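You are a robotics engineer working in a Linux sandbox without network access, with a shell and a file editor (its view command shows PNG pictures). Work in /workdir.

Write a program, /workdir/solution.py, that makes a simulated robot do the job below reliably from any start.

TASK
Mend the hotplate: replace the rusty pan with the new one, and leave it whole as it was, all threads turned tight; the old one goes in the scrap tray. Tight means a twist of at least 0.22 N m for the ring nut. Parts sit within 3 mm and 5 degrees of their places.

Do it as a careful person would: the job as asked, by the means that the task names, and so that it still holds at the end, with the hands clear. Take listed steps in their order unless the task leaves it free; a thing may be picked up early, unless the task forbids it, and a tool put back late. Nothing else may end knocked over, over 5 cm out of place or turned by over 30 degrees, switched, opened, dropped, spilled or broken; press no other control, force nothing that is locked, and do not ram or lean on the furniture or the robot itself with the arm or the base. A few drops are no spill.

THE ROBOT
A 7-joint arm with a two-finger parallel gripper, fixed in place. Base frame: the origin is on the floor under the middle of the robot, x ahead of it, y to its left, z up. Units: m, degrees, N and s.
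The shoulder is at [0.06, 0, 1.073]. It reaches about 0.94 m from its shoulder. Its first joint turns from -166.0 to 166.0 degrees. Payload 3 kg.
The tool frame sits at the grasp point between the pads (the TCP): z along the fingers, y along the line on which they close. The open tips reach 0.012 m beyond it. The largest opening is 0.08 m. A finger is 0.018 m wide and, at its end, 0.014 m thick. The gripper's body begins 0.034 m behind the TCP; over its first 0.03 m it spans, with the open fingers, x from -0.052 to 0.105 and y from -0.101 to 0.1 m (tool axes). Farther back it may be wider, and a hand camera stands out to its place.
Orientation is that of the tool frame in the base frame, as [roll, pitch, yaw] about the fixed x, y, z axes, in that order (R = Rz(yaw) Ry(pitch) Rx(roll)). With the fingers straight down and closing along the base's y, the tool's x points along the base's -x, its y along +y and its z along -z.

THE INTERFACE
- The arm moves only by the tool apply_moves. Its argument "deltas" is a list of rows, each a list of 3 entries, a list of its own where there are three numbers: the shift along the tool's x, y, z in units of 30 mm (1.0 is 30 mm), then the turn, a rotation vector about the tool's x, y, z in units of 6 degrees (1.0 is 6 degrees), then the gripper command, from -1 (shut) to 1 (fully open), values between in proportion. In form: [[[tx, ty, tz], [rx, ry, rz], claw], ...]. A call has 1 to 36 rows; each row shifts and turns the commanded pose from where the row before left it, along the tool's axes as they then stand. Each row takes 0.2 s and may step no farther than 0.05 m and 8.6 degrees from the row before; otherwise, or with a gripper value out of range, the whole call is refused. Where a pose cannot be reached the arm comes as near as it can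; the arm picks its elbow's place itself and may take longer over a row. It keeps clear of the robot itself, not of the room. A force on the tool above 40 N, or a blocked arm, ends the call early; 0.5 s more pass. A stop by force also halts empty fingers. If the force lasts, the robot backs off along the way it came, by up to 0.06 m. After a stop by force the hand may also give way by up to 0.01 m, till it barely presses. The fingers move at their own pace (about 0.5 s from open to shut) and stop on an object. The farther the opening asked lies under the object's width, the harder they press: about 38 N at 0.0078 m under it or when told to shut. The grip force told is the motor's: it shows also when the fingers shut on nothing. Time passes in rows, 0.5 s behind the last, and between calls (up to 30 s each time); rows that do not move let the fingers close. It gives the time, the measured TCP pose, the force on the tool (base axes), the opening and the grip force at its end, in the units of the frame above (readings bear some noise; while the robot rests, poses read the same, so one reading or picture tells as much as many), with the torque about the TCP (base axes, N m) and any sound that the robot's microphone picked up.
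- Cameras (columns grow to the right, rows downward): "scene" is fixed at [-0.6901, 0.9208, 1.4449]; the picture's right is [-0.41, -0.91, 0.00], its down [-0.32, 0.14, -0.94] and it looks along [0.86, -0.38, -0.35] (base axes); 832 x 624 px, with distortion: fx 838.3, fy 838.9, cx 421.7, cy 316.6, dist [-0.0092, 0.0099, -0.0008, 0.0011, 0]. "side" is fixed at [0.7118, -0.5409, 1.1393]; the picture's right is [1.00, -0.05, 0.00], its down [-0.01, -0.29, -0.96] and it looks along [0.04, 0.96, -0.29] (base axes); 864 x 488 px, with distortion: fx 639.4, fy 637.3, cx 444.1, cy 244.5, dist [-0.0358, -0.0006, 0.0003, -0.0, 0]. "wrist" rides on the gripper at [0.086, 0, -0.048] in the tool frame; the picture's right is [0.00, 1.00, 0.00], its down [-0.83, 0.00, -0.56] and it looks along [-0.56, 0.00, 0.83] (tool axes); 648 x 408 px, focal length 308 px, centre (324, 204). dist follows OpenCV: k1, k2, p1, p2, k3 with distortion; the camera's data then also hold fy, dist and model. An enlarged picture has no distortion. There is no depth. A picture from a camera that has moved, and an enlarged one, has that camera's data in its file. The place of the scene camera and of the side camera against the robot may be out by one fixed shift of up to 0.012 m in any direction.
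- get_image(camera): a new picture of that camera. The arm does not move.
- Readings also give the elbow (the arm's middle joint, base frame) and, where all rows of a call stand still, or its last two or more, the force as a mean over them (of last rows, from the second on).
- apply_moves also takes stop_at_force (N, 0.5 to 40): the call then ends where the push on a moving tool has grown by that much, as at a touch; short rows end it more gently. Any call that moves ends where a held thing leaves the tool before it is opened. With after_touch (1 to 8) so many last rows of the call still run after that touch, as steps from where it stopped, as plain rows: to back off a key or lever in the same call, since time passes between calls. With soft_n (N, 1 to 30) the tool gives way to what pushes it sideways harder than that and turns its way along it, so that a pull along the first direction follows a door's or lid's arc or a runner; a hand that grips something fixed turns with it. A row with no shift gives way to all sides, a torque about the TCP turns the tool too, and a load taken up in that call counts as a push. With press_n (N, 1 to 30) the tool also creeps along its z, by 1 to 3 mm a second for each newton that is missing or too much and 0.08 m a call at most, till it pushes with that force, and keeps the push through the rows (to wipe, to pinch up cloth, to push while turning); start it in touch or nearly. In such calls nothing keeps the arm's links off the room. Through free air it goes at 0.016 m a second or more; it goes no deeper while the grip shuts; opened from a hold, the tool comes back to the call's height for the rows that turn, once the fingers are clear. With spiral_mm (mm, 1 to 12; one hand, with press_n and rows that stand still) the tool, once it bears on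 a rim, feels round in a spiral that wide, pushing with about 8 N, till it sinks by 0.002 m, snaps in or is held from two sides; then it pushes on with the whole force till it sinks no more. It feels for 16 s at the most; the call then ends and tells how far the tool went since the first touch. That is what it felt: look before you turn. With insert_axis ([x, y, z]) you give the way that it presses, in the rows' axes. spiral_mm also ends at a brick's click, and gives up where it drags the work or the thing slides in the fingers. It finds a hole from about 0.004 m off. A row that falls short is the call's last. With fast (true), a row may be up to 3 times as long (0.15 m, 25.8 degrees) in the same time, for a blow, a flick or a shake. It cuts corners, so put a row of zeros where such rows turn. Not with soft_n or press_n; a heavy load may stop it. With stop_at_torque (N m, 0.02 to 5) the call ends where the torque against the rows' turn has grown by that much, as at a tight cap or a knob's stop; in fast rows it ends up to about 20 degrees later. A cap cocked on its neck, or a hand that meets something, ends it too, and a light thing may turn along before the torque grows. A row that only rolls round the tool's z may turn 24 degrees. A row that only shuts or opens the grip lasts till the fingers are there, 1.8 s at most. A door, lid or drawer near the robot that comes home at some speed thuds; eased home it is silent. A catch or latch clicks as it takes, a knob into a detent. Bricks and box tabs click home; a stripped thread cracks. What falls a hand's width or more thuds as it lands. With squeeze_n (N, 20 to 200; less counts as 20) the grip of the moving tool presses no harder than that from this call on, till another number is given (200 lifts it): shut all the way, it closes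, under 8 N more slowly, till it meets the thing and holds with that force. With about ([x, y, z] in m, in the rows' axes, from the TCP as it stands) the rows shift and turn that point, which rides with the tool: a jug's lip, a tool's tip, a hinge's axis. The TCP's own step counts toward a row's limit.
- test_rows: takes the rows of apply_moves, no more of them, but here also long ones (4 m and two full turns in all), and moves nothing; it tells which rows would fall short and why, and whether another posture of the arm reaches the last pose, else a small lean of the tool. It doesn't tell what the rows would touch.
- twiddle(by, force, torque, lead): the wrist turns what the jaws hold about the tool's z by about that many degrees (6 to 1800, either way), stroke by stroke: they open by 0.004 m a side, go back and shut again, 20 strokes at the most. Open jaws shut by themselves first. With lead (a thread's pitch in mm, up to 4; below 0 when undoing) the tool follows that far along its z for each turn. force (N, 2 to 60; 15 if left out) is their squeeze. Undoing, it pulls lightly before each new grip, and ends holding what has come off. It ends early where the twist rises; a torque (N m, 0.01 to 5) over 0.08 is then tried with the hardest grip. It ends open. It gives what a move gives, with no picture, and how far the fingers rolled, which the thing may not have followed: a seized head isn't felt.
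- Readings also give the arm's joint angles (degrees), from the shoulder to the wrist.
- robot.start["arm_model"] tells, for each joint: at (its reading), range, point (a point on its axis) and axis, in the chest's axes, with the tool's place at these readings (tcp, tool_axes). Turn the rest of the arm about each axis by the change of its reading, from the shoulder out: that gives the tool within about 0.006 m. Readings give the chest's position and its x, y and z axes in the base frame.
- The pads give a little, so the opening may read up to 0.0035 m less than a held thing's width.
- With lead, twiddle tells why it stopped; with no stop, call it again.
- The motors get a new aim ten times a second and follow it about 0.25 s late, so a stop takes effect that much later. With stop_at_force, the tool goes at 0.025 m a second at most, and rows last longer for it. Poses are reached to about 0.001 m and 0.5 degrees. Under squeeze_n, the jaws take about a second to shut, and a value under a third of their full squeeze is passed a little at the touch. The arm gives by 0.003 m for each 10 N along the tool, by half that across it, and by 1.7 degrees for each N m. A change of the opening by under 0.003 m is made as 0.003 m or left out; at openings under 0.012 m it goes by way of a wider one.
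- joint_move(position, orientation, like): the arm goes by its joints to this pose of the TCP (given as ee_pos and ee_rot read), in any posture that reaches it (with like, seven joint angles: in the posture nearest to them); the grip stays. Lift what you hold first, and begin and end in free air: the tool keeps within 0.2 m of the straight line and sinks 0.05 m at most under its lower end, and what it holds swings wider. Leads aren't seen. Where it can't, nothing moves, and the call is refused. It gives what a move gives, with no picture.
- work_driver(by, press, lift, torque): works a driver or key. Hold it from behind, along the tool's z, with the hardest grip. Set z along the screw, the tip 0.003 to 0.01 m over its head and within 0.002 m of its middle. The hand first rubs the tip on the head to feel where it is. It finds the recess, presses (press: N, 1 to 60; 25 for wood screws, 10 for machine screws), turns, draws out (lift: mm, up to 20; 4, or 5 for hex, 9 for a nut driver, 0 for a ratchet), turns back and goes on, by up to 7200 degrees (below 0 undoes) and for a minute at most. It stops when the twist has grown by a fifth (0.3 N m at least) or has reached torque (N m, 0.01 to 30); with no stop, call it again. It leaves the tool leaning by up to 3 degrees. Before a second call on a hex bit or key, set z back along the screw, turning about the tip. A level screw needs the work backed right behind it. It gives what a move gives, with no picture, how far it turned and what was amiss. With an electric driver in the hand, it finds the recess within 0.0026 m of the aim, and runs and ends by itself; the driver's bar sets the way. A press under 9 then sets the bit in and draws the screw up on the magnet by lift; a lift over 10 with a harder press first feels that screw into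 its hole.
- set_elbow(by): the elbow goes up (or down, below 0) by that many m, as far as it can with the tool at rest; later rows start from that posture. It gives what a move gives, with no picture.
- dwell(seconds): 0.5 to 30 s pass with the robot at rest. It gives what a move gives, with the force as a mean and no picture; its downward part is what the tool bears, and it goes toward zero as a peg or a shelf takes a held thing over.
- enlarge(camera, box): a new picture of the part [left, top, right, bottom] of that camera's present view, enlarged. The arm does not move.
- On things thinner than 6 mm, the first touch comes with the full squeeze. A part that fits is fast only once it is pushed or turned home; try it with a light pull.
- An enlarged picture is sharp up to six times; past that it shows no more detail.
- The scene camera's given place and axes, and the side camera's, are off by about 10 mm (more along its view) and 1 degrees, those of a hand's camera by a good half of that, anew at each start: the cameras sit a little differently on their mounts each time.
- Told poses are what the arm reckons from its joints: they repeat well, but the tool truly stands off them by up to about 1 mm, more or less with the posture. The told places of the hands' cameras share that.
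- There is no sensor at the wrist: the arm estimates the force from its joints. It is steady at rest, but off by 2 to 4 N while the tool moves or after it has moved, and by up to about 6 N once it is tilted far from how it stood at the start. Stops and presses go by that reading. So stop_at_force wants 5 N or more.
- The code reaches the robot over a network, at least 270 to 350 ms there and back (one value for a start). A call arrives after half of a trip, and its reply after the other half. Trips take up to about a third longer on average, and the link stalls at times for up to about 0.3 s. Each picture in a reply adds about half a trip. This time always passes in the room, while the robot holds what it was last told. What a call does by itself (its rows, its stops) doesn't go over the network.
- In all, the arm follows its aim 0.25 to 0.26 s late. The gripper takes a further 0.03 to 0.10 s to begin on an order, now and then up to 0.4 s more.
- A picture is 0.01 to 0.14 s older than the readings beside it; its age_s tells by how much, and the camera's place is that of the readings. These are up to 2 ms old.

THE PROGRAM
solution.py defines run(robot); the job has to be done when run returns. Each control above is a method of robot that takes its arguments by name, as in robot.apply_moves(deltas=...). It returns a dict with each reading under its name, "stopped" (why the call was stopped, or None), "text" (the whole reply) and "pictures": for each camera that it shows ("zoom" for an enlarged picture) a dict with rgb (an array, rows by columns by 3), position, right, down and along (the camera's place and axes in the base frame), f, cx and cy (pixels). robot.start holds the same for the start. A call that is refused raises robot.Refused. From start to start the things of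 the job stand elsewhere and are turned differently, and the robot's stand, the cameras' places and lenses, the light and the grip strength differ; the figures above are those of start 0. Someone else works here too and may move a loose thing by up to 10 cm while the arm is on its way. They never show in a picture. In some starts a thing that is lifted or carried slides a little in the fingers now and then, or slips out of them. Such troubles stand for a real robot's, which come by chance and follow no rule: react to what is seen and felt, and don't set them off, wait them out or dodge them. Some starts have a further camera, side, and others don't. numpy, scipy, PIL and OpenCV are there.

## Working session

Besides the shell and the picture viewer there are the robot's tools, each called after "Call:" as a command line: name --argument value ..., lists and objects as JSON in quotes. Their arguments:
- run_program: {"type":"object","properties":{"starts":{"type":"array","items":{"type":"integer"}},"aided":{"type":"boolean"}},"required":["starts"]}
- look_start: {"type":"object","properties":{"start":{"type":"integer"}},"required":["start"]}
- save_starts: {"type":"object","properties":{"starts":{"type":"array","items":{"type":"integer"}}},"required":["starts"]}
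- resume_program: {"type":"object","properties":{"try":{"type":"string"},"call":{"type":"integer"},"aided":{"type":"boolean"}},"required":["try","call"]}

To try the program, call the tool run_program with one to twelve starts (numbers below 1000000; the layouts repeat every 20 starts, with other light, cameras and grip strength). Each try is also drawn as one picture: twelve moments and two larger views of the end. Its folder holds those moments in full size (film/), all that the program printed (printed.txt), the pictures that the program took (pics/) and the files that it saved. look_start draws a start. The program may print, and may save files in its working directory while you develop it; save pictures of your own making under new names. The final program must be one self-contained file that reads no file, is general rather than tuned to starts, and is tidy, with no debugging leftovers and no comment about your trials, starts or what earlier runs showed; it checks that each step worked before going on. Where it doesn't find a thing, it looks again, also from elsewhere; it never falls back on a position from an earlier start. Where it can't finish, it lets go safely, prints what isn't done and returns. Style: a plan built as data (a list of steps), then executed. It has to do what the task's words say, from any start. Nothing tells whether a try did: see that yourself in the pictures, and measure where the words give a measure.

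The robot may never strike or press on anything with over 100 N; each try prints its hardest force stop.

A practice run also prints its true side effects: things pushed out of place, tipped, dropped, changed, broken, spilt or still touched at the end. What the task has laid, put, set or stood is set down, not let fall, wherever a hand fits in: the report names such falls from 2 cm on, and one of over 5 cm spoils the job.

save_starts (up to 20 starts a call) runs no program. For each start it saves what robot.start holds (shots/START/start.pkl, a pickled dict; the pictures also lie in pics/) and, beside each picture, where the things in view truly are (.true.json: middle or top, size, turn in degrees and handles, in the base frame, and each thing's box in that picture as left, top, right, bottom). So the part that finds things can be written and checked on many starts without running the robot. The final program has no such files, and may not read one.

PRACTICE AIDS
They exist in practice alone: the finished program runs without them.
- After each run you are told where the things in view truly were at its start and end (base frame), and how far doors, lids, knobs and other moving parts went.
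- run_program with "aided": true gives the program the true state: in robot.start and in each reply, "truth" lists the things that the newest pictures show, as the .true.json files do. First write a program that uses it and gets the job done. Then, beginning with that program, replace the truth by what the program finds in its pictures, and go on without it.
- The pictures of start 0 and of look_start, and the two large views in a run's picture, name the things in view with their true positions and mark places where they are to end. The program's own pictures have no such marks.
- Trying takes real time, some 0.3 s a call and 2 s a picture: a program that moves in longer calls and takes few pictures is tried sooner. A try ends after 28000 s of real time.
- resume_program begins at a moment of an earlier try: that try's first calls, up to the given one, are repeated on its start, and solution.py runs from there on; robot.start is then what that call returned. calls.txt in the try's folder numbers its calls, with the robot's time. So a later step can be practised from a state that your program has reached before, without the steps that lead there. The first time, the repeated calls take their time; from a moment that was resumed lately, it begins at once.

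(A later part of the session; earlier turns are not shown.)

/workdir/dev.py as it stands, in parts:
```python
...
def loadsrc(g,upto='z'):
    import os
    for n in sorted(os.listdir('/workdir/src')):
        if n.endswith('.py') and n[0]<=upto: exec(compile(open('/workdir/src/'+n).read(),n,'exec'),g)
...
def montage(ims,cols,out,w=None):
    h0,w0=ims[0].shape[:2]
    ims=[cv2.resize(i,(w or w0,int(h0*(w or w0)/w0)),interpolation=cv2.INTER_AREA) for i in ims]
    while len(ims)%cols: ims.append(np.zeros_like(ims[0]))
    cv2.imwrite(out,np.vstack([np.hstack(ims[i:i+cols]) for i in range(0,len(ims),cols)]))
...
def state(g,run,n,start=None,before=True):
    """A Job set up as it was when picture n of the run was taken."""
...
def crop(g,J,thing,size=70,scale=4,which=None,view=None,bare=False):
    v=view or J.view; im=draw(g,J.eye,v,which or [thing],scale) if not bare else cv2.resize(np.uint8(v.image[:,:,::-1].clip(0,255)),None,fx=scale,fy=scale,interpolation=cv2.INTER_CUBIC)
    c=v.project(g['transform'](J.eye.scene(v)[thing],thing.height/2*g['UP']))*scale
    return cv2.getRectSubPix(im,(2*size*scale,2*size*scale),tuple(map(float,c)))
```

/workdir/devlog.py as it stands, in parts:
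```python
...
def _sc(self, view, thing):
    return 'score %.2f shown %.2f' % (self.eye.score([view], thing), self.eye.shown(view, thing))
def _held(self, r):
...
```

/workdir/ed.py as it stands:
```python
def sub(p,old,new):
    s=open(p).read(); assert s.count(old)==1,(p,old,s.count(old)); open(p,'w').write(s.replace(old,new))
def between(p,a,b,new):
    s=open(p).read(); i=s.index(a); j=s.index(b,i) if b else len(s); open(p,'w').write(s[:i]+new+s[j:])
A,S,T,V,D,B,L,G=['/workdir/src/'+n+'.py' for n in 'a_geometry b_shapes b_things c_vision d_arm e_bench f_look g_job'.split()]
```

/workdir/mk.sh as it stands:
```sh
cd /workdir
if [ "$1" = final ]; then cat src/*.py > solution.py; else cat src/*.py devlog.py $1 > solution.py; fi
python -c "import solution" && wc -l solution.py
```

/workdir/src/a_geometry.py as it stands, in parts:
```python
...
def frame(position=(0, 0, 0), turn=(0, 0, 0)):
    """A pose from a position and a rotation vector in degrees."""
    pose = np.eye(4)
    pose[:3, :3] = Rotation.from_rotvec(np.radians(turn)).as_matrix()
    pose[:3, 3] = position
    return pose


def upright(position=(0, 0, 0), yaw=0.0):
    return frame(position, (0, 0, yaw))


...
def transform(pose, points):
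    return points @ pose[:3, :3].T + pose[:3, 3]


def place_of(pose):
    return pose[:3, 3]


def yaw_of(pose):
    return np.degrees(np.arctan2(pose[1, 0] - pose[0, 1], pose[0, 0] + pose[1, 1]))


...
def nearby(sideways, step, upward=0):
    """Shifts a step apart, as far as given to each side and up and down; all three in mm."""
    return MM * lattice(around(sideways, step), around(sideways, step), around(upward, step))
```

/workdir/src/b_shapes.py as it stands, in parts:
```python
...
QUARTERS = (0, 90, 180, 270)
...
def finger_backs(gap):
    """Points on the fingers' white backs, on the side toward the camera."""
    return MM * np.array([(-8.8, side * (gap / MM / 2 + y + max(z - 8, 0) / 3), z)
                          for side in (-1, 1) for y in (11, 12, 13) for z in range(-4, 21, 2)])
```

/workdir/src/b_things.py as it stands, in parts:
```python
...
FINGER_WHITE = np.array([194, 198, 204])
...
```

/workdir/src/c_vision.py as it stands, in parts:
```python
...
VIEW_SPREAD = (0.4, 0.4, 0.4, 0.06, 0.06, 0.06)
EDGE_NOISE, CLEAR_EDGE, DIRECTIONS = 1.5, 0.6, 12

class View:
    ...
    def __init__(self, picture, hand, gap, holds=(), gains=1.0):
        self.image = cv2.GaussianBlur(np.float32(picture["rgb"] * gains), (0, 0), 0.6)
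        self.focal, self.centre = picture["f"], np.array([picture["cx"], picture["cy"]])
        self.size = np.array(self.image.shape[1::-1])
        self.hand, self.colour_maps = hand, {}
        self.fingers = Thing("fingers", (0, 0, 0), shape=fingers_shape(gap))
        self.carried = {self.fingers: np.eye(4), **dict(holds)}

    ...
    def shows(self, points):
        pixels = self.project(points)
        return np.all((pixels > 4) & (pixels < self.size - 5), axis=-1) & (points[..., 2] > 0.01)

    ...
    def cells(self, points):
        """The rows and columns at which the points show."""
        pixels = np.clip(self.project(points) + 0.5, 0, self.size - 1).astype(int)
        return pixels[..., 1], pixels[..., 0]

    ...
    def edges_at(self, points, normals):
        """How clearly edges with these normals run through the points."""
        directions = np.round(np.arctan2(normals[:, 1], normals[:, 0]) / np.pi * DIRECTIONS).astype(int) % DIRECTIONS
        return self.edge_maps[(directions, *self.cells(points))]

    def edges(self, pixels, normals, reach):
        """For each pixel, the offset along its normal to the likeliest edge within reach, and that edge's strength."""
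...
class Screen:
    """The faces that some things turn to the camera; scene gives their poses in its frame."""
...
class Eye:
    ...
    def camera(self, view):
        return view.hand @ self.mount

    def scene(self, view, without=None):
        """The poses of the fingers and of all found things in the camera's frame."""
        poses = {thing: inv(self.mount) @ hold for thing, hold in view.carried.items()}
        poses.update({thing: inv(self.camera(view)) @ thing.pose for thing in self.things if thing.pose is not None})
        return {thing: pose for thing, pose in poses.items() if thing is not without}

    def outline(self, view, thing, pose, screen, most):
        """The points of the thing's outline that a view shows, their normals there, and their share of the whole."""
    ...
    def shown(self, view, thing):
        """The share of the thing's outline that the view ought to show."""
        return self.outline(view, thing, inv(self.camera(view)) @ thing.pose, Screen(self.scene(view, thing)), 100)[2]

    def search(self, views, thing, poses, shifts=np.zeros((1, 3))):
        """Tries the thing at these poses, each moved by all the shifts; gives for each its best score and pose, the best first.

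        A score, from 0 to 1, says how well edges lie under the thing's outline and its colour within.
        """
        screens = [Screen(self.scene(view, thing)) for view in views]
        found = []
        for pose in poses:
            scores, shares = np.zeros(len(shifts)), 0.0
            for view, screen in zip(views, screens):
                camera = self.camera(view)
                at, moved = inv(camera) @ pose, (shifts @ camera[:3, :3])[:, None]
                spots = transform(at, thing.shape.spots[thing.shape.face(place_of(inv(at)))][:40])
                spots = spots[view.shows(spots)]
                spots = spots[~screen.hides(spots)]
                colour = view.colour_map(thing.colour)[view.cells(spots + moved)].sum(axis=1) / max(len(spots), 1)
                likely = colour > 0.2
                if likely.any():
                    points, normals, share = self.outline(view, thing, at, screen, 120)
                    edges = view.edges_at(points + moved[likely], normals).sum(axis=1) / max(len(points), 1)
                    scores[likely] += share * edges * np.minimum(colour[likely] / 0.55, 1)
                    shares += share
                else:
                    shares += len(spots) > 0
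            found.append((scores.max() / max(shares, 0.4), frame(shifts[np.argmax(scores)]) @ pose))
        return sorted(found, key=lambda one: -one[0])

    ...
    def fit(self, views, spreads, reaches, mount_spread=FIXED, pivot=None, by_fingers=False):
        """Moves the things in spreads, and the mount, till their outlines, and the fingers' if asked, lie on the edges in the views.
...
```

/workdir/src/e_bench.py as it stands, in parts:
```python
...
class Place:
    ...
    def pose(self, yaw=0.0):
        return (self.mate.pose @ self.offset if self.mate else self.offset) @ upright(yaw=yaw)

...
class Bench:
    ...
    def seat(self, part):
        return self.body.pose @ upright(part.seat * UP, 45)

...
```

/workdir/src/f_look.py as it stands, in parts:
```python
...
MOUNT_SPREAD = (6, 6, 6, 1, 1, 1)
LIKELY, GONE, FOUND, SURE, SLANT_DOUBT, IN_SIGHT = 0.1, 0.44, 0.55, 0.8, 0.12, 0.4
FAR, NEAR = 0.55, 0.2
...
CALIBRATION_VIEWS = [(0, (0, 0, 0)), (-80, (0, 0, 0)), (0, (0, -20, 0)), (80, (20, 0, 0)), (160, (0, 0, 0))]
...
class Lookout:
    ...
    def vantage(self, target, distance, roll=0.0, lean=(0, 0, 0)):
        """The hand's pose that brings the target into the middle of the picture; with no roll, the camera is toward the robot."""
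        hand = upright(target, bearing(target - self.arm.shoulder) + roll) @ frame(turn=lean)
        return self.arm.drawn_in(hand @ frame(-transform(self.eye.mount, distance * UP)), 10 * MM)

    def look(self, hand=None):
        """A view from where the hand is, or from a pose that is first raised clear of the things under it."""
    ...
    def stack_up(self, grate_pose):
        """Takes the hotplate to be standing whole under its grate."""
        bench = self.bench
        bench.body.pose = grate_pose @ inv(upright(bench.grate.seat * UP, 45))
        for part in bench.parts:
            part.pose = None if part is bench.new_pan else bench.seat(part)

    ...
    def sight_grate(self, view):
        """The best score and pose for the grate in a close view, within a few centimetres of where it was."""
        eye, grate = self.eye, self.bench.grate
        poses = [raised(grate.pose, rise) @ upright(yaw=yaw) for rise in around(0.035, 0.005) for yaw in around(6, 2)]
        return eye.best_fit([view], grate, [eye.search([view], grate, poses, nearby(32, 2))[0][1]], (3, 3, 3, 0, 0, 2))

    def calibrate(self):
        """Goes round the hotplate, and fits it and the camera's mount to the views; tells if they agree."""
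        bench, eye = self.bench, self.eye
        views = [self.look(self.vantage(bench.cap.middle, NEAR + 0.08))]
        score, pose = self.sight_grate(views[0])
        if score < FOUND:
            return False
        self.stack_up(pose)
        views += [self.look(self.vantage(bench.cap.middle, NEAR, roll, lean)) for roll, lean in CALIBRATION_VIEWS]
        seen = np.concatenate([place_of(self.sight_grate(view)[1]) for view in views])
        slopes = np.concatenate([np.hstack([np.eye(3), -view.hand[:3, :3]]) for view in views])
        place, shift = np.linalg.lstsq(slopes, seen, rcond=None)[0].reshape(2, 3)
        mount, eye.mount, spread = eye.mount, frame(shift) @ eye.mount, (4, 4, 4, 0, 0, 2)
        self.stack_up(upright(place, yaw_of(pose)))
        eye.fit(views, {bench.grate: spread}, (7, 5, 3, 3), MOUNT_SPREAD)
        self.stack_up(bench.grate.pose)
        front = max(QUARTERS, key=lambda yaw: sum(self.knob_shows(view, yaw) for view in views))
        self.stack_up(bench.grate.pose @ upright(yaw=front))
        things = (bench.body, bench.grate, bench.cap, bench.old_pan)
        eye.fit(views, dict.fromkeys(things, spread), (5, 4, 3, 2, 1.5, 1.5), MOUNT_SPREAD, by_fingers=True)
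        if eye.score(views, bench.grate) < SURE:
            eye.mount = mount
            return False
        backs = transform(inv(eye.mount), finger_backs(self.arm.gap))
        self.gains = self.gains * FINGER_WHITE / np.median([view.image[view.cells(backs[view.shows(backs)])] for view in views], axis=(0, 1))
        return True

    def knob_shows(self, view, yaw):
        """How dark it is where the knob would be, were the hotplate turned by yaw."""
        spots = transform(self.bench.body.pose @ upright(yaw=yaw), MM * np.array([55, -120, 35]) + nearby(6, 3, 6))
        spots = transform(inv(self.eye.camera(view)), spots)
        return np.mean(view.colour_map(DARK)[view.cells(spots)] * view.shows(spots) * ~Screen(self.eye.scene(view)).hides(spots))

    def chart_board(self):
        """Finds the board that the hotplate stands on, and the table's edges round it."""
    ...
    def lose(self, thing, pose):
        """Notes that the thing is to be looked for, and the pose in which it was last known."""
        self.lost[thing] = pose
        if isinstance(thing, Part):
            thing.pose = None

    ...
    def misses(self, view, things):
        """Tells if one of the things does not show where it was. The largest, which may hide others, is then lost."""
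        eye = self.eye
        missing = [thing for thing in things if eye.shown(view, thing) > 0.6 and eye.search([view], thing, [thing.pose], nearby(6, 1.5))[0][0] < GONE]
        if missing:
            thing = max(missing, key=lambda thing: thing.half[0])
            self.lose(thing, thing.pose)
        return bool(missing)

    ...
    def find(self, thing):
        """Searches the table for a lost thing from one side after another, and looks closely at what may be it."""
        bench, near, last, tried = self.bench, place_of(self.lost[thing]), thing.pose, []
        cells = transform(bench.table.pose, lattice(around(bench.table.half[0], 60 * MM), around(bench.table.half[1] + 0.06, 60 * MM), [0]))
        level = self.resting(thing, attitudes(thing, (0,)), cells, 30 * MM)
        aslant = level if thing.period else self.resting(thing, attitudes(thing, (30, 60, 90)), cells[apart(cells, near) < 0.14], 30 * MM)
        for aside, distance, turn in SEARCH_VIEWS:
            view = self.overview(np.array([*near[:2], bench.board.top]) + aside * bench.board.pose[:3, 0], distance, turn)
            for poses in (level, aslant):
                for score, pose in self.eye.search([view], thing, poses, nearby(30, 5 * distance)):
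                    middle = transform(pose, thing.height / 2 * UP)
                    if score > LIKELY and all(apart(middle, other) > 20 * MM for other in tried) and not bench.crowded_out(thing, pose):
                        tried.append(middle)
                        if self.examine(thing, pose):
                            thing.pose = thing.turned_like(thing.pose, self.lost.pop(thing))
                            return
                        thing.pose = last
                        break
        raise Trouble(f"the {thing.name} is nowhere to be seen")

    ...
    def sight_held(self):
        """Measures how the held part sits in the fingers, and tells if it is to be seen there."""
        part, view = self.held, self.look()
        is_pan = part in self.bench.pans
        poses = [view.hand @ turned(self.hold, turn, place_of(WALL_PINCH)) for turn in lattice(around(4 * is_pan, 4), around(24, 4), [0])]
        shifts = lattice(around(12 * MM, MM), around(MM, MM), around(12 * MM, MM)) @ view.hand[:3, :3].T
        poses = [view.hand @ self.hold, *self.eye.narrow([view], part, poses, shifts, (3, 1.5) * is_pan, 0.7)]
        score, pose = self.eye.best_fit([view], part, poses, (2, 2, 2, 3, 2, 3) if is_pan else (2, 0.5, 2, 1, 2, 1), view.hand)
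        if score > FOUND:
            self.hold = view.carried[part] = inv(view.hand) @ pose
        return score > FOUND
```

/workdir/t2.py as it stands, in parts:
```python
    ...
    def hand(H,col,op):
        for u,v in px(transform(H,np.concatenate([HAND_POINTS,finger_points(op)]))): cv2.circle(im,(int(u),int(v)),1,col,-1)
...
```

View /tmp/a.png

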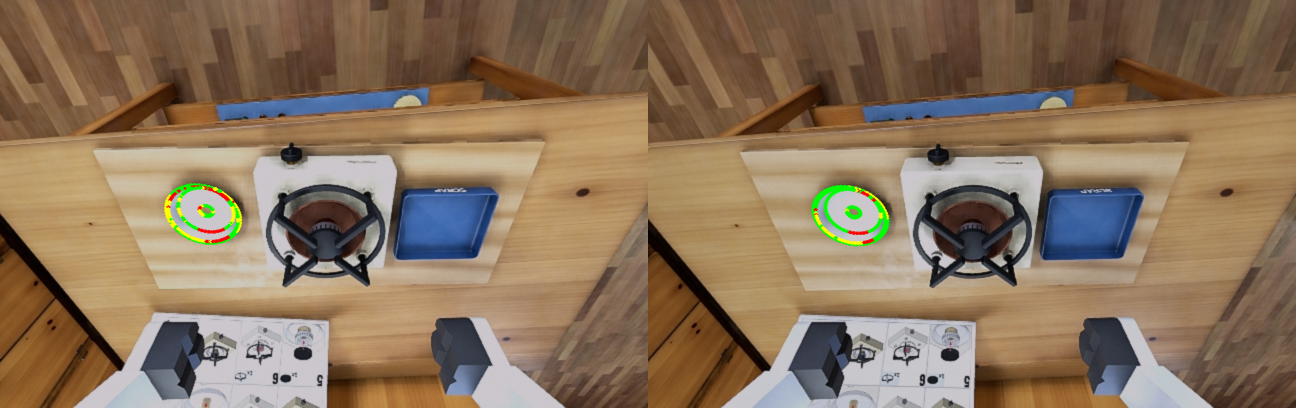

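```bash
cd /workdir; python - <<'E'
from ed import *
sub(L,"self.eye.search([view], thing, poses, nearby(30, 5 * distance)):","self.eye.search([view], thing, poses, nearby(30, 5 * distance) @ bench.table.pose[:3, :3].T):")
E
grep -n -B4 -A8 "TROUBLE" runs/039_start276/log.txt runs/039_start101/log.txt | cut -c15-190; cat odd.py | head -30; python odd.py 039
```

```text
276/log.txt-118- 861.2   v60 glance tray 0.97/1.00 hotplate 0.92/0.88 grate 0.94/1.00 cap 0.95/1.00 crown 0.40/0.17 nut 0.00/0.15 pan 0.90/1.00 pan 0.98/0.83
276/log.txt-119- 861.2 STEP[367] fit pot grate
276/log.txt-120- 869.9      slanted 0.28 at [317.5 629.7 774. ] tilt 11.7 ERR [-57.5 -28.3   5. ]
276/log.txt-121- 869.9   v61 LOSE pot grate
276/log.txt:122: 869.9 TROUBLE in follow the pot grate is not where it should be
276/log.txt-123- 892.3   v64 examine pot grate True flat 0.95 at [376.2 658.8 769.9] tilt 0.0 ERR [1.2 0.8 0.9] cpu 1
276/log.txt-124- 899.6   v65 glance tray 0.97/1.00 hotplate 0.92/0.88 grate 0.96/1.00 cap 0.95/1.00 crown 0.40/0.17 nut 0.00/0.15 pan 0.89/1.00 pan 0.98/0.83
276/log.txt-125- 899.6 STEP[385] fit pot grate
276/log.txt-126- 907.9   v66 follow pot grate score 0.94 shown 0.97 at [375.5 658.7 770. ] tilt 0.0 ERR [0.5 0.7 1. ]
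276/log.txt-127- 913.1   gripped at tilt 0 roll 27 off [ 0.2 -0.4  0. ]
276/log.txt-128- 916.6   taken gap 7.8 force 39.5
276/log.txt-129- 930.1   v67 held pot grate True score 0.94 shown 0.73 at [662.4 322.3 888.2] tilt 0.4 ERR [0.4 0.3 1.2] changed [ 0.1  0.1 -0.3] 0.2
276/log.txt-130- 930.1   v67 follow hotplate score 0.92 shown 0.65 at [661.3 321.8 779.6] tilt 0.0 ERR [  1.3   0.8 -13.4]

101/log.txt-28- 228.8   v26 follow flame crown score 0.95 shown 0.90 at [536.6 332.2 838.8] tilt 0.0 ERR [-0.4  0.2 -0.2]
101/log.txt-29- 233.9   gripped at tilt 0 roll -5 off [0.3 0.6 0.5]
101/log.txt-30- 237.5   taken gap 53.4 force 43.9
101/log.txt-31- 241.8   stop[115] apply_moves stopped in row 12: the held thing left the tool; the [-0.4  1.1  2.4] gap 0.0
101/log.txt:32: 241.8 TROUBLE in line_up the flame crown was not carried all the way
101/log.txt-33- 243.1   v26 LOSE flame crown
101/log.txt-34- 261.8      slanted 0.95 at [564.  295.5 832.6] tilt 36.4 ERR [-0.  -0.5 -0.4]
101/log.txt-35- 261.8   v29 examine flame crown True flat 0.65 at [564.  295.5 832.6] tilt 36.4 ERR [-0.  -0.5 -0.4] cpu 3
101/log.txt-36- 269.6   v30 glance tray 0.98/1.00 hotplate 0.91/0.97 grate 0.94/0.92 cap 0.98/1.00 crown 0.91/0.99 nut 0.92/0.77 pan 0.91/0.72 pan 0.89/1.00
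101/log.txt-37- 269.6 STEP[129] set_aside flame crown
101/log.txt-38- 278.9   v31 follow hotplate score 0.87 shown 0.66 at [536.5 332.1 778. ] tilt 0.0 ERR [  0.5   0.1 -15. ]
101/log.txt-39- 278.9      slanted 0.96 at [564.2 295.5 832.9] tilt 36.5 ERR [ 0.2 -0.5 -0.1]
101/log.txt-40- 278.9   v31 follow flame crown score 0.96 shown 1.00 at [564.2 295.5 832.9] tilt 36.5 ERR [ 0.2 -0.5 -0.1]
import sys,re,glob
import numpy as np, os; LIM=int(os.environ.get("LIM",14))
for run in sorted(sum((glob.glob('/workdir/runs/%s*'%a) for a in sys.argv[1:]),[])):
    print("==",run.split("/")[-1]); k=0
    for l in open(run+'/log.txt'):
        l=l.rstrip(); odd=bool(re.search('TROUBLE|DROPPED|examine|LOSE|slanted|False|REFUSED|left the tool|END|heard',l))
        if 'stop[' in l and 'twiddle' not in l: odd=True
        m=re.search(r'score ([\d.]+)',l)
        if m and float(m[1])<0.72: odd=True
        m=re.search(r'ERR \[(.*?)\]',l)
        if m and 'survey' not in l:
            e=np.array(m[1].split(),float)
            if 'hotplate' in l: e[2]+=15
            if abs(e[:2]).max()>3 or abs(e[2])>2: odd=True
        if 'glance' in l:
            bad=[x for x in re.findall(r'(\w+) ([\d.]+)/([\d.]+)',l) if float(x[1])<0.62 and float(x[2])>0.55]
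            if bad: print(l[:22],bad)
            continue
        m=re.search(r'droop ([\d.]+)',l)
        if m and float(m[1])>25: odd=True
        m=re.search(r'let go, off \[(.*?)\]',l)
        if m and abs(np.array(m[1].split(),float)).max()>3: odd=True
        if re.search(r'examine (scrap tray|new pan) True flat 0.[89]|let go, off .*[0-9]{3}|END',l): odd=False
        if odd and (k:=k+1)<=LIM: print(re.sub(' +',' ',l)[:170])
== 039_start101
 116.6 slanted 0.76 at [603.8 135.2 756.3] tilt 0.2 ERR [-0.2 -0.8 0.3]
 116.6 v16 examine new pan True flat 0.74 at [603.9 135.2 756. ] tilt 0.0 ERR [-0.1 -0.8 -0. ] cpu 3
 241.8 stop[115] apply_moves stopped in row 12: the held thing left the tool; the [-0.4 1.1 2.4] gap 0.0
 241.8 TROUBLE in line_up the flame crown was not carried all the way
 243.1 v26 LOSE flame crown
 261.8 slanted 0.95 at [564. 295.5 832.6] tilt 36.4 ERR [-0. -0.5 -0.4]
 261.8 v29 examine flame crown True flat 0.65 at [564. 295.5 832.6] tilt 36.4 ERR [-0. -0.5 -0.4] cpu 3
 278.9 slanted 0.96 at [564.2 295.5 832.9] tilt 36.5 ERR [ 0.2 -0.5 -0.1]
 605.7 slanted 0.76 at [604. 135.1 755.8] tilt 0.3 ERR [-1. 0.1 -0.2]
 630.7 v46 held new pan True score 0.65 shown 0.87 at [537.2 331.8 884.1] tilt 0.1 ERR [ 0.2 -0.2 0.1] changed [-0. 0. 0.] 1.3
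 644.0 slanted 0.63 at [537.3 331.9 818.5] tilt 0.1 ERR [-0.7 -0.1 -0.5]
 644.0 v47 follow new pan score 0.62 shown 0.91 at [537.3 331.9 818.5] tilt 0.0 ERR [-0.7 -0.1 -0.5]
 651.7   v48 glance tr [('pan', '0.49', '0.93')]
 699.4   v52 glance tr [('pan', '0.53', '0.87')]
== 039_start220
== 039_start240
 115.4 slanted 0.67 at [632.3 294. 817.3] tilt 20.5 ERR [-184.7 137. 61.3]
 115.4 v16 examine new pan False flat 0.48 at [632.3 294. 817.3] tilt 20.5 ERR [-184.7 137. 61.3] cpu 3
 136.7 slanted 0.73 at [624. 345.1 790.2] tilt 45.9 ERR [-193. 188.1 34.2]
 136.7 v18 examine new pan False flat 0.30 at [624. 345.1 790.2] tilt 45.9 ERR [-193. 188.1 34.2] cpu 3
 163.4 slanted 0.58 at [706.2 260.3 845.2] tilt 49.2 ERR [-110.8 103.3 89.2]
 163.4 v21 examine new pan False flat 0.38 at [706.2 260.3 845.2] tilt 49.2 ERR [-110.8 103.3 89.2] cpu 3
 184.4 slanted 0.58 at [707.8 352. 811.3] tilt 178.3 ERR [-109.2 195. 55.3]
 184.4 v23 examine new pan False flat 0.41 at [707.8 352. 811.3] tilt 178.3 ERR [-109.2 195. 55.3] cpu 2
 208.3 slanted 0.65 at [704.3 255.4 787.7] tilt 60.2 ERR [-112.7 98.4 31.7]
 208.3 v26 examine new pan False flat 0.26 at [704.3 255.4 787.7] tilt 60.2 ERR [-112.7 98.4 31.7] cpu 3
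 237.0 slanted 0.53 at [655.2 222.6 850. ] tilt 63.5 ERR [-161.8 65.6 94. ]
 237.0 v28 examine new pan False flat 0.33 at [655.2 222.6 850. ] tilt 63.5 ERR [-161.8 65.6 94. ] cpu 3
 266.5 slanted 0.53 at [639.9 325. 853.1] tilt 30.4 ERR [-177.1 168. 97.1]
 266.5 v31 examine new pan False flat 0.40 at [639.9 325. 853.1] tilt 30.4 ERR [-177.1 168. 97.1] cpu 3
== 039_start276
 869.9 slanted 0.28 at [317.5 629.7 774. ] tilt 11.7 ERR [-57.5 -28.3 5. ]
 869.9 v61 LOSE pot grate
 869.9 TROUBLE in follow the pot grate is not where it should be
 892.3 v64 examine pot grate True flat 0.95 at [376.2 658.8 769.9] tilt 0.0 ERR [1.2 0.8 0.9] cpu 1
```

```bash
cd /workdir; export OMP_NUM_THREADS=1 OPENBLAS_NUM_THREADS=1; cat > t29.py <<'E'
from dev import *
loadsrc(globals())
np.set_printoptions(precision=2,suppress=True,linewidth=200)
run='runs/039_start101'; ims=[]
for n in (16,46,47,48,52,56):
    J,d,N=state(globals(),run,n); b=J.bench; t=b.new_pan; v=J.view
    if J.held is t: t.pose=v.hand@J.hold
    if n==16: t.pose=upright((0.604,0.1355,0.747))
    if n==47: t.pose=b.seat(t)
    at=inv(J.eye.camera(v))@t.pose
    pts,nr,share=J.eye.outline(v,t,at,Screen(J.eye.scene(v,t)),120)
    gl=cv2.erode(np.uint8(d['rgb'].min(axis=2)>=238),None)[v.cells(pts)]>0
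    e=v.edges_at(pts,nr)
    print(n,'score %.2f'%J.eye.search([v],t,[t.pose],nearby(3,1))[0][0],'shown %.2f'%share,'edges %.2f'%e.mean(),'glare %.2f'%gl.mean(),'rest %.2f'%e[~gl].mean())
    ims.append(crop(globals(),J,t,size=110,scale=2,bare=True))
montage(ims,6,'/tmp/a.png',320)
E
python t29.py
```

```text
16 score 0.80 shown 1.00 edges 0.79 glare 0.14 rest 0.88
46 score 0.63 shown 0.86 edges 0.63 glare 0.36 rest 0.85
47 score 0.61 shown 0.93 edges 0.61 glare 0.36 rest 0.82
48 score 0.50 shown 0.93 edges 0.44 glare 0.68 rest 0.88
52 score 0.54 shown 0.88 edges 0.48 glare 0.59 rest 0.83
56 score 0.00 shown 0.00 edges nan glare nan rest nan/workdir/t29.py:14: RuntimeWarning: Mean of empty slice.
  print(n,'score %.2f'%J.eye.search([v],t,[t.pose],nearby(3,1))[0][0],'shown %.2f'%share,'edges %.2f'%e.mean(),'glare %.2f'%gl.mean(),'rest %.2f'%e[~gl].mean())
numpy/_core/_methods.py:144: RuntimeWarning: invalid value encountered in divide
  ret = ret.dtype.type(ret / rcount)
numpy/_core/_methods.py:144: RuntimeWarning: invalid value encountered in scalar divide
  ret = ret.dtype.type(ret / rcount)
```

View /tmp/a.png

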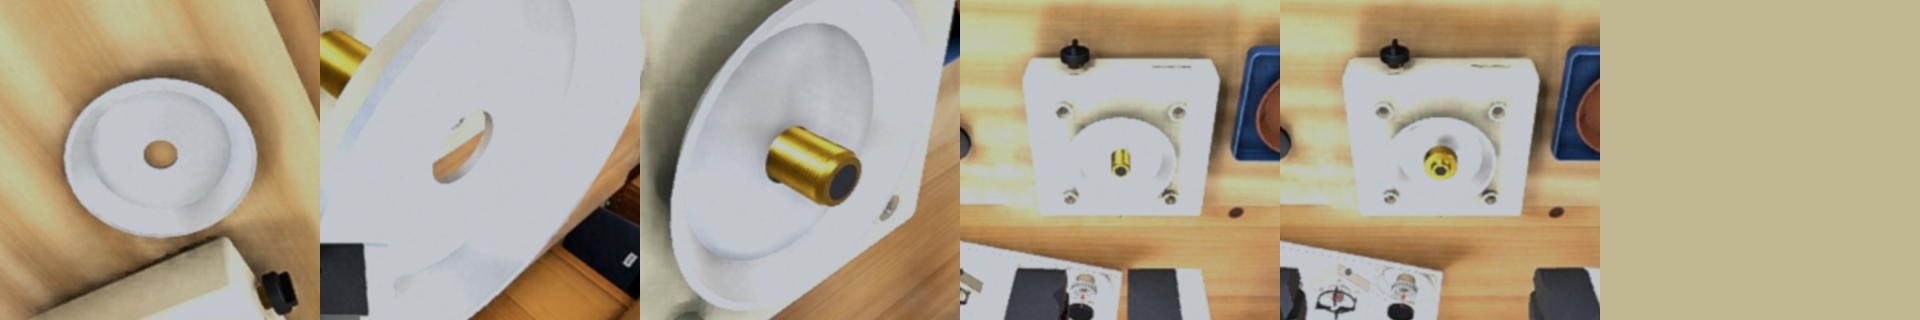

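```bash
cd /workdir; python - <<'E'
from ed import *
sub(V,'''        self.focal, self.centre =''','''        self.glare = cv2.erode(np.uint8(picture["rgb"].min(axis=2) >= GLARE), None)
        self.focal, self.centre =''')
sub(V,"EDGE_NOISE, CLEAR_EDGE, DIRECTIONS = 1.5, 0.6, 12","EDGE_NOISE, CLEAR_EDGE, DIRECTIONS, GLARE = 1.5, 0.6, 12, 238")
sub(V,'''    def search(self, views''','''    def legible(self, view, thing, pose):
        """How much of its usual score can be asked of the thing at this pose, seeing that glare blots out edges."""
        points = self.outline(view, thing, inv(self.camera(view)) @ pose, Screen(self.scene(view, thing)), 100)[0]
        return 1 - 0.7 * view.glare[view.cells(points)].sum() / max(len(points), 1)

    def search(self, views''')
sub(L,'''        if score < FOUND:
            self.lose(thing, thing.pose)''','''        if score < FOUND * self.eye.legible(view, thing, pose):
            self.lose(thing, thing.pose)''')
sub(L,'''        missing = [thing for thing in things if eye.shown(view, thing) > 0.6 and eye.search([view], thing, [thing.pose], nearby(6, 1.5))[0][0] < GONE]
''','''        missing = [thing for thing in things if eye.shown(view, thing) > 0.6
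                   and eye.search([view], thing, [thing.pose], nearby(6, 1.5))[0][0] < GONE * eye.legible(view, thing, thing.pose)]
''')
sub(L,'''"""Measures how the held part sits in the fingers, and tells if it is to be seen there."""''','''"""Measures how the held part sits in the fingers, if it is to be seen there."""''')
sub(L,'''        if score > FOUND:
            self.hold = view.carried[part] = inv(view.hand) @ pose
        return score > FOUND
''','''        if score > FOUND * self.eye.legible(view, part, pose):
            self.hold = view.carried[part] = inv(view.hand) @ pose
''')
between(L,'    def calibrate(self):','    def knob_shows(','''    def calibrate(self):
        """Goes round the hotplate, and fits it, the camera's mount and the gains to the views; tells if they agree."""
        bench, eye, mount = self.bench, self.eye, self.eye.mount
        views = [self.look(self.vantage(bench.cap.middle, NEAR + 0.08))]
        score, pose = self.sight_grate(views[0])
        if score < FOUND:
            return False
        self.stack_up(pose)
        views += [self.look(self.vantage(bench.cap.middle, NEAR, roll, lean)) for roll, lean in CALIBRATION_VIEWS]
        self.fit_mount(views)
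        if eye.score(views, bench.grate) < SURE:
            eye.mount = mount
            return False
        backs = transform(inv(eye.mount), finger_backs(self.arm.gap))
        white = np.median([view.image[view.cells(backs[view.shows(backs)])] for view in views], axis=(0, 1))
        self.gains = self.gains * FINGER_WHITE / white
        return True

    def fit_mount(self, views):
        """Shifts the mount till all the views put the grate in one place, then fits it together with the hotplate."""
        bench, eye, spread = self.bench, self.eye, (4, 4, 4, 0, 0, 2)
        seen = np.concatenate([place_of(self.sight_grate(view)[1]) for view in views])
        slopes = np.concatenate([np.hstack([np.eye(3), -view.hand[:3, :3]]) for view in views])
        place, shift = np.linalg.lstsq(slopes, seen, rcond=None)[0].reshape(2, 3)
        eye.mount = frame(shift) @ eye.mount
        self.stack_up(upright(place, yaw_of(bench.grate.pose)))
        eye.fit(views, {bench.grate: spread}, (7, 5, 3, 3), MOUNT_SPREAD)
        self.stack_up(bench.grate.pose)
        front = max(QUARTERS, key=lambda yaw: sum(self.knob_shows(view, yaw) for view in views))
        self.stack_up(bench.grate.pose @ upright(yaw=front))
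        things = (bench.body, bench.grate, bench.cap, bench.old_pan)
        eye.fit(views, dict.fromkeys(things, spread), (5, 4, 3, 2, 1.5, 1.5), MOUNT_SPREAD, by_fingers=True)

''')
E
grep -n "sight_held" src/*; ./mk.sh
```

```text
src/f_look.py:346:    def sight_held(self):
src/g_job.py:88:            self.sight_held()
1569 solution.py
```

Call:
run_program --starts '[312,306,308,313,316,319,301,303,305,310,317,318]' --aided true

```text
start 312: the program ran to its end; ended at 1050 s after 444 calls; force stops 0; side effects: none; picture: runs/040_start312/film.png
truly, at the start (base frame, m): hotplate middle [0.722, 0.45, 0.793], turned -38.0 degrees; new pan middle [0.838, 0.27, 0.756], turned 122.0 degrees; flame crown middle [0.722, 0.451, 0.839], turned -38.0 degrees; burner cap middle [0.722, 0.451, 0.85], turned -38.0 degrees; pot grate middle [0.722, 0.451, 0.844], turned -38.0 degrees; ring nut middle [0.722, 0.451, 0.821], turned -38.0 degrees; rusty pan middle [0.722, 0.451, 0.819], turned -38.0 degrees; scrap tray top [0.543, 0.573, 0.751], turned -43.0 degrees
truly, at the end (base frame, m): hotplate middle [0.718, 0.448, 0.793], turned -38.0 degrees; new pan middle [0.718, 0.449, 0.819], turned 58.0 degrees; flame crown middle [0.719, 0.448, 0.839], turned -37.0 degrees; burner cap middle [0.719, 0.448, 0.85], turned -38.0 degrees; pot grate middle [0.719, 0.448, 0.844], turned -38.0 degrees; ring nut middle [0.719, 0.448, 0.821], turned -15.0 degrees; rusty pan middle [0.544, 0.572, 0.76], turned -15.0 degrees; scrap tray top [0.543, 0.573, 0.751], turned -43.0 degrees
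Trouble: the new pan did not come up with the fingers.
Trouble: the pot grate was not carried all the way.
The hotplate is mended.

start 306: the program ran to its end; ended at 879 s after 390 calls; force stops 0; side effects: none; picture: runs/040_start306/film.png
truly, at the start (base frame, m): hotplate middle [0.591, 0.336, 0.793], turned -42.0 degrees; new pan middle [0.828, 0.26, 0.756], turned -82.0 degrees; flame crown middle [0.592, 0.337, 0.839], turned -42.0 degrees; burner cap middle [0.592, 0.337, 0.85], turned -42.0 degrees; pot grate middle [0.592, 0.337, 0.844], turned -42.0 degrees; ring nut middle [0.592, 0.337, 0.821], turned -42.0 degrees; rusty pan middle [0.592, 0.337, 0.819], turned -42.0 degrees; scrap tray top [0.462, 0.503, 0.751], turned -46.0 degrees; maple pastry board middle [0.622, 0.352, 0.741], turned -46.0 degrees
truly, at the end (base frame, m): hotplate middle [0.591, 0.336, 0.793], turned -43.0 degrees; new pan middle [0.591, 0.338, 0.819], turned -31.0 degrees; flame crown middle [0.592, 0.337, 0.839], turned -43.0 degrees; burner cap middle [0.592, 0.337, 0.85], turned -42.0 degrees; pot grate middle [0.592, 0.336, 0.844], turned -43.0 degrees; ring nut middle [0.592, 0.337, 0.821], turned -21.0 degrees; rusty pan middle [0.462, 0.503, 0.76], turned 16.0 degrees; scrap tray top [0.462, 0.503, 0.751], turned -46.0 degrees
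The hotplate is mended.

start 308: the program ran to its end; ended at 898 s after 388 calls; force stops 0; side effects: none; picture: runs/040_start308/film.png
truly, at the start (base frame, m): hotplate middle [0.566, 0.281, 0.793], turned -50.0 degrees; new pan middle [0.791, 0.206, 0.756], turned 138.0 degrees; flame crown middle [0.567, 0.282, 0.839], turned -50.0 degrees; burner cap middle [0.567, 0.282, 0.85], turned -50.0 degrees; pot grate middle [0.567, 0.282, 0.844], turned -50.0 degrees; ring nut middle [0.567, 0.282, 0.821], turned -50.0 degrees; rusty pan middle [0.567, 0.282, 0.819], turned -50.0 degrees; scrap tray top [0.45, 0.469, 0.751], turned -47.0 degrees
truly, at the end (base frame, m): hotplate middle [0.567, 0.28, 0.793], turned -50.0 degrees; new pan middle [0.568, 0.281, 0.819], turned 155.0 degrees; flame crown middle [0.568, 0.281, 0.839], turned -51.0 degrees; burner cap middle [0.567, 0.281, 0.85], turned -50.0 degrees; pot grate middle [0.568, 0.281, 0.844], turned -50.0 degrees; ring nut middle [0.568, 0.281, 0.821], turned -28.0 degrees; rusty pan middle [0.45, 0.469, 0.76], turned 0.0 degrees; scrap tray top [0.45, 0.469, 0.751], turned -47.0 degrees
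The hotplate is mended.

start 313: the program ran to its end; ended at 920 s after 391 calls; force stops 0; side effects: none; picture: runs/040_start313/film.png
truly, at the start (base frame, m): hotplate middle [0.625, 0.426, 0.793], turned -43.0 degrees; new pan middle [0.72, 0.198, 0.756], turned 140.0 degrees; flame crown middle [0.626, 0.426, 0.839], turned -43.0 degrees; burner cap middle [0.626, 0.426, 0.85], turned -43.0 degrees; pot grate middle [0.626, 0.426, 0.844], turned -43.0 degrees; ring nut middle [0.626, 0.426, 0.821], turned -43.0 degrees; rusty pan middle [0.626, 0.426, 0.819], turned -43.0 degrees; scrap tray top [0.438, 0.519, 0.751], turned -43.0 degrees
truly, at the end (base frame, m): hotplate middle [0.625, 0.425, 0.793], turned -43.0 degrees; new pan middle [0.625, 0.426, 0.819], turned -141.0 degrees; flame crown middle [0.625, 0.426, 0.839], turned -43.0 degrees; burner cap middle [0.625, 0.426, 0.85], turned -36.0 degrees; pot grate middle [0.625, 0.427, 0.844], turned -43.0 degrees; ring nut middle [0.626, 0.426, 0.821], turned -20.0 degrees; rusty pan middle [0.441, 0.509, 0.76], turned -40.0 degrees; scrap tray top [0.438, 0.52, 0.751], turned -42.0 degrees
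Trouble: the rusty pan was not carried all the way.
The hotplate is mended.

start 316: the program ran to its end; ended at 974 s after 410 calls; force stops 0; side effects: none; picture: runs/040_start316/film.png
truly, at the start (base frame, m): hotplate middle [0.66, 0.322, 0.793], turned -43.0 degrees; new pan middle [0.782, 0.133, 0.756], turned -57.0 degrees; flame crown middle [0.661, 0.322, 0.839], turned -43.0 degrees; burner cap middle [0.661, 0.322, 0.85], turned -43.0 degrees; pot grate middle [0.661, 0.322, 0.844], turned -43.0 degrees; ring nut middle [0.661, 0.322, 0.821], turned -43.0 degrees; rusty pan middle [0.661, 0.322, 0.819], turned -43.0 degrees; scrap tray top [0.472, 0.428, 0.751], turned -46.0 degrees; scrap tray middle [0.472, 0.428, 0.759], turned -46.0 degrees; maple pastry board middle [0.631, 0.276, 0.741], turned -46.0 degrees
truly, at the end (base frame, m): hotplate middle [0.659, 0.322, 0.793], turned -43.0 degrees; new pan middle [0.659, 0.323, 0.819], turned 18.0 degrees; flame crown middle [0.66, 0.322, 0.839], turned -43.0 degrees; burner cap middle [0.66, 0.323, 0.85], turned -43.0 degrees; pot grate middle [0.66, 0.322, 0.844], turned -43.0 degrees; ring nut middle [0.659, 0.323, 0.821], turned -28.0 degrees; rusty pan middle [0.471, 0.428, 0.76], turned 12.0 degrees; scrap tray top [0.472, 0.428, 0.751], turned -46.0 degrees
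Trouble: the ring nut is not where it should be.
The hotplate is mended.

start 319: the program ran to its end; ended at 934 s after 393 calls; force stops 0; side effects: none; picture: runs/040_start319/film.png
truly, at the start (base frame, m): hotplate middle [0.446, 0.41, 0.793], turned -42.0 degrees; new pan middle [0.581, 0.275, 0.756], turned 131.0 degrees; flame crown middle [0.446, 0.411, 0.839], turned -42.0 degrees; burner cap middle [0.446, 0.411, 0.85], turned -42.0 degrees; pot grate middle [0.446, 0.411, 0.844], turned -42.0 degrees; ring nut middle [0.446, 0.411, 0.821], turned -42.0 degrees; rusty pan middle [0.446, 0.411, 0.819], turned -42.0 degrees; scrap tray top [0.326, 0.589, 0.751], turned -44.0 degrees; scrap tray middle [0.326, 0.589, 0.759], turned -44.0 degrees
truly, at the end (base frame, m): hotplate middle [0.444, 0.409, 0.793], turned -42.0 degrees; new pan middle [0.445, 0.411, 0.819], turned 46.0 degrees; flame crown middle [0.444, 0.41, 0.839], turned -43.0 degrees; burner cap middle [0.443, 0.41, 0.85], turned -42.0 degrees; pot grate middle [0.444, 0.41, 0.844], turned -43.0 degrees; ring nut middle [0.445, 0.41, 0.821], turned -59.0 degrees; rusty pan middle [0.325, 0.588, 0.76], turned 0.0 degrees; scrap tray top [0.326, 0.589, 0.751], turned -44.0 degrees
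The hotplate is mended.

start 301: the program ran to its end; ended at 920 s after 389 calls; force stops 0; side effects: none; picture: runs/040_start301/film.png
truly, at the start (base frame, m): hotplate middle [0.536, 0.332, 0.793], turned -45.0 degrees; new pan middle [0.604, 0.136, 0.756], turned 141.0 degrees; flame crown middle [0.537, 0.332, 0.839], turned -45.0 degrees; burner cap middle [0.537, 0.332, 0.85], turned -45.0 degrees; pot grate middle [0.537, 0.332, 0.844], turned -45.0 degrees; ring nut middle [0.537, 0.332, 0.821], turned -45.0 degrees; rusty pan middle [0.537, 0.332, 0.819], turned -45.0 degrees; scrap tray top [0.352, 0.464, 0.751], turned -45.0 degrees; scrap tray middle [0.352, 0.464, 0.759], turned -45.0 degrees; maple pastry board middle [0.514, 0.315, 0.741], turned -45.0 degrees
truly, at the end (base frame, m): hotplate middle [0.535, 0.331, 0.793], turned -45.0 degrees; new pan middle [0.536, 0.333, 0.819], turned -158.0 degrees; flame crown middle [0.536, 0.331, 0.839], turned -45.0 degrees; burner cap middle [0.536, 0.331, 0.85], turned -44.0 degrees; pot grate middle [0.536, 0.332, 0.844], turned -45.0 degrees; ring nut middle [0.536, 0.332, 0.821], turned -23.0 degrees; rusty pan middle [0.352, 0.465, 0.76], turned -2.0 degrees; scrap tray top [0.352, 0.464, 0.751], turned -45.0 degrees
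The hotplate is mended.

start 303: the program ran to its end; ended at 966 s after 415 calls; force stops 0; side effects: none; picture: runs/040_start303/film.png
truly, at the start (base frame, m): hotplate middle [0.503, 0.362, 0.793], turned -52.0 degrees; new pan middle [0.675, 0.257, 0.756], turned -44.0 degrees; flame crown middle [0.504, 0.362, 0.839], turned -52.0 degrees; burner cap middle [0.504, 0.362, 0.85], turned -52.0 degrees; pot grate middle [0.504, 0.362, 0.844], turned -52.0 degrees; ring nut middle [0.504, 0.362, 0.821], turned -52.0 degrees; rusty pan middle [0.504, 0.362, 0.819], turned -52.0 degrees; scrap tray top [0.374, 0.542, 0.751], turned -44.0 degrees; scrap tray middle [0.374, 0.542, 0.759], turned -44.0 degrees
truly, at the end (base frame, m): hotplate middle [0.503, 0.361, 0.793], turned -52.0 degrees; new pan middle [0.504, 0.363, 0.819], turned -11.0 degrees; flame crown middle [0.503, 0.362, 0.839], turned -52.0 degrees; burner cap middle [0.502, 0.362, 0.85], turned -52.0 degrees; pot grate middle [0.503, 0.362, 0.844], turned -52.0 degrees; ring nut middle [0.504, 0.362, 0.821], turned -27.0 degrees; rusty pan middle [0.373, 0.543, 0.76], turned -2.0 degrees; scrap tray top [0.374, 0.542, 0.751], turned -44.0 degrees
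Trouble: the flame crown is not where it should be.
The hotplate is mended.

start 305: the program ran to its end; ended at 1052 s after 444 calls; force stops 0; side effects: none; picture: runs/040_start305/film.png
truly, at the start (base frame, m): hotplate middle [0.656, 0.342, 0.793], turned -48.0 degrees; new pan middle [0.77, 0.177, 0.756], turned 130.0 degrees; flame crown middle [0.657, 0.343, 0.839], turned -48.0 degrees; burner cap middle [0.657, 0.343, 0.85], turned -48.0 degrees; pot grate middle [0.657, 0.343, 0.844], turned -48.0 degrees; ring nut middle [0.657, 0.343, 0.821], turned -48.0 degrees; rusty pan middle [0.657, 0.343, 0.819], turned -48.0 degrees; scrap tray top [0.528, 0.527, 0.751], turned -47.0 degrees; scrap tray middle [0.528, 0.527, 0.759], turned -47.0 degrees
truly, at the end (base frame, m): hotplate middle [0.656, 0.343, 0.793], turned -48.0 degrees; new pan middle [0.657, 0.343, 0.819], turned 31.0 degrees; flame crown middle [0.657, 0.344, 0.839], turned -38.0 degrees; burner cap middle [0.656, 0.344, 0.85], turned -48.0 degrees; pot grate middle [0.657, 0.343, 0.844], turned -49.0 degrees; ring nut middle [0.656, 0.343, 0.821], turned 6.0 degrees; rusty pan middle [0.527, 0.528, 0.76], turned 1.0 degrees; scrap tray top [0.528, 0.528, 0.751], turned -47.0 degrees
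Trouble: the flame crown did not come up with the fingers.
Trouble: the ring nut did not come up with the fingers.
The hotplate is mended.

start 310: the program ran to its end; ended at 955 s after 414 calls; force stops 0; side effects: none; picture: runs/040_start310/film.png
truly, at the start (base frame, m): hotplate middle [0.627, 0.375, 0.793], turned -39.0 degrees; new pan middle [0.792, 0.269, 0.756], turned -44.0 degrees; flame crown middle [0.627, 0.376, 0.839], turned -39.0 degrees; burner cap middle [0.627, 0.376, 0.85], turned -39.0 degrees; pot grate middle [0.627, 0.376, 0.844], turned -39.0 degrees; ring nut middle [0.627, 0.376, 0.821], turned -39.0 degrees; rusty pan middle [0.627, 0.376, 0.819], turned -39.0 degrees; scrap tray top [0.491, 0.554, 0.751], turned -44.0 degrees
truly, at the end (base frame, m): hotplate middle [0.625, 0.375, 0.793], turned -39.0 degrees; new pan middle [0.626, 0.377, 0.819], turned 167.0 degrees; flame crown middle [0.625, 0.376, 0.839], turned -40.0 degrees; burner cap middle [0.625, 0.376, 0.85], turned -40.0 degrees; pot grate middle [0.626, 0.377, 0.844], turned -39.0 degrees; ring nut middle [0.626, 0.376, 0.821], turned -29.0 degrees; rusty pan middle [0.491, 0.555, 0.76], turned 17.0 degrees; scrap tray top [0.492, 0.555, 0.751], turned -44.0 degrees
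Trouble: the ring nut does not go down into its place.
The hotplate is mended.

start 317: the program ran to its end; ended at 935 s after 398 calls; force stops 0; side effects: none; picture: runs/040_start317/film.png
truly, at the start (base frame, m): hotplate middle [0.695, 0.394, 0.793], turned -44.0 degrees; new pan middle [0.79, 0.193, 0.756], turned -77.0 degrees; flame crown middle [0.696, 0.395, 0.839], turned -44.0 degrees; burner cap middle [0.696, 0.395, 0.85], turned -44.0 degrees; pot grate middle [0.696, 0.395, 0.844], turned -44.0 degrees; ring nut middle [0.696, 0.395, 0.821], turned -44.0 degrees; rusty pan middle [0.696, 0.395, 0.819], turned -44.0 degrees; scrap tray top [0.506, 0.515, 0.751], turned -43.0 degrees; scrap tray middle [0.506, 0.515, 0.759], turned -43.0 degrees
truly, at the end (base frame, m): hotplate middle [0.694, 0.393, 0.793], turned -43.0 degrees; new pan middle [0.695, 0.394, 0.819], turned -93.0 degrees; flame crown middle [0.695, 0.393, 0.839], turned -44.0 degrees; burner cap middle [0.695, 0.394, 0.85], turned -43.0 degrees; pot grate middle [0.695, 0.394, 0.844], turned -43.0 degrees; ring nut middle [0.695, 0.394, 0.821], turned -21.0 degrees; rusty pan middle [0.506, 0.515, 0.76], turned 2.0 degrees; scrap tray top [0.506, 0.515, 0.751], turned -43.0 degrees
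The hotplate is mended.

start 318: the program ran to its end; ended at 952 s after 405 calls; force stops 0; side effects: none; picture: runs/040_start318/film.png
truly, at the start (base frame, m): hotplate middle [0.652, 0.402, 0.793], turned -45.0 degrees; new pan middle [0.743, 0.229, 0.756], turned -48.0 degrees; flame crown middle [0.653, 0.403, 0.839], turned -45.0 degrees; burner cap middle [0.653, 0.403, 0.85], turned -45.0 degrees; pot grate middle [0.653, 0.403, 0.844], turned -45.0 degrees; ring nut middle [0.653, 0.403, 0.821], turned -45.0 degrees; rusty pan middle [0.653, 0.403, 0.819], turned -45.0 degrees; scrap tray top [0.459, 0.532, 0.751], turned -48.0 degrees
truly, at the end (base frame, m): hotplate middle [0.651, 0.402, 0.793], turned -44.0 degrees; new pan middle [0.651, 0.404, 0.819], turned -28.0 degrees; flame crown middle [0.651, 0.403, 0.839], turned -45.0 degrees; burner cap middle [0.651, 0.403, 0.85], turned -31.0 degrees; pot grate middle [0.652, 0.403, 0.844], turned -44.0 degrees; ring nut middle [0.651, 0.403, 0.821], turned -21.0 degrees; rusty pan middle [0.458, 0.532, 0.76], turned -2.0 degrees; scrap tray top [0.459, 0.532, 0.751], turned -48.0 degrees
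Trouble: the burner cap slipped out.
The hotplate is mended.
```

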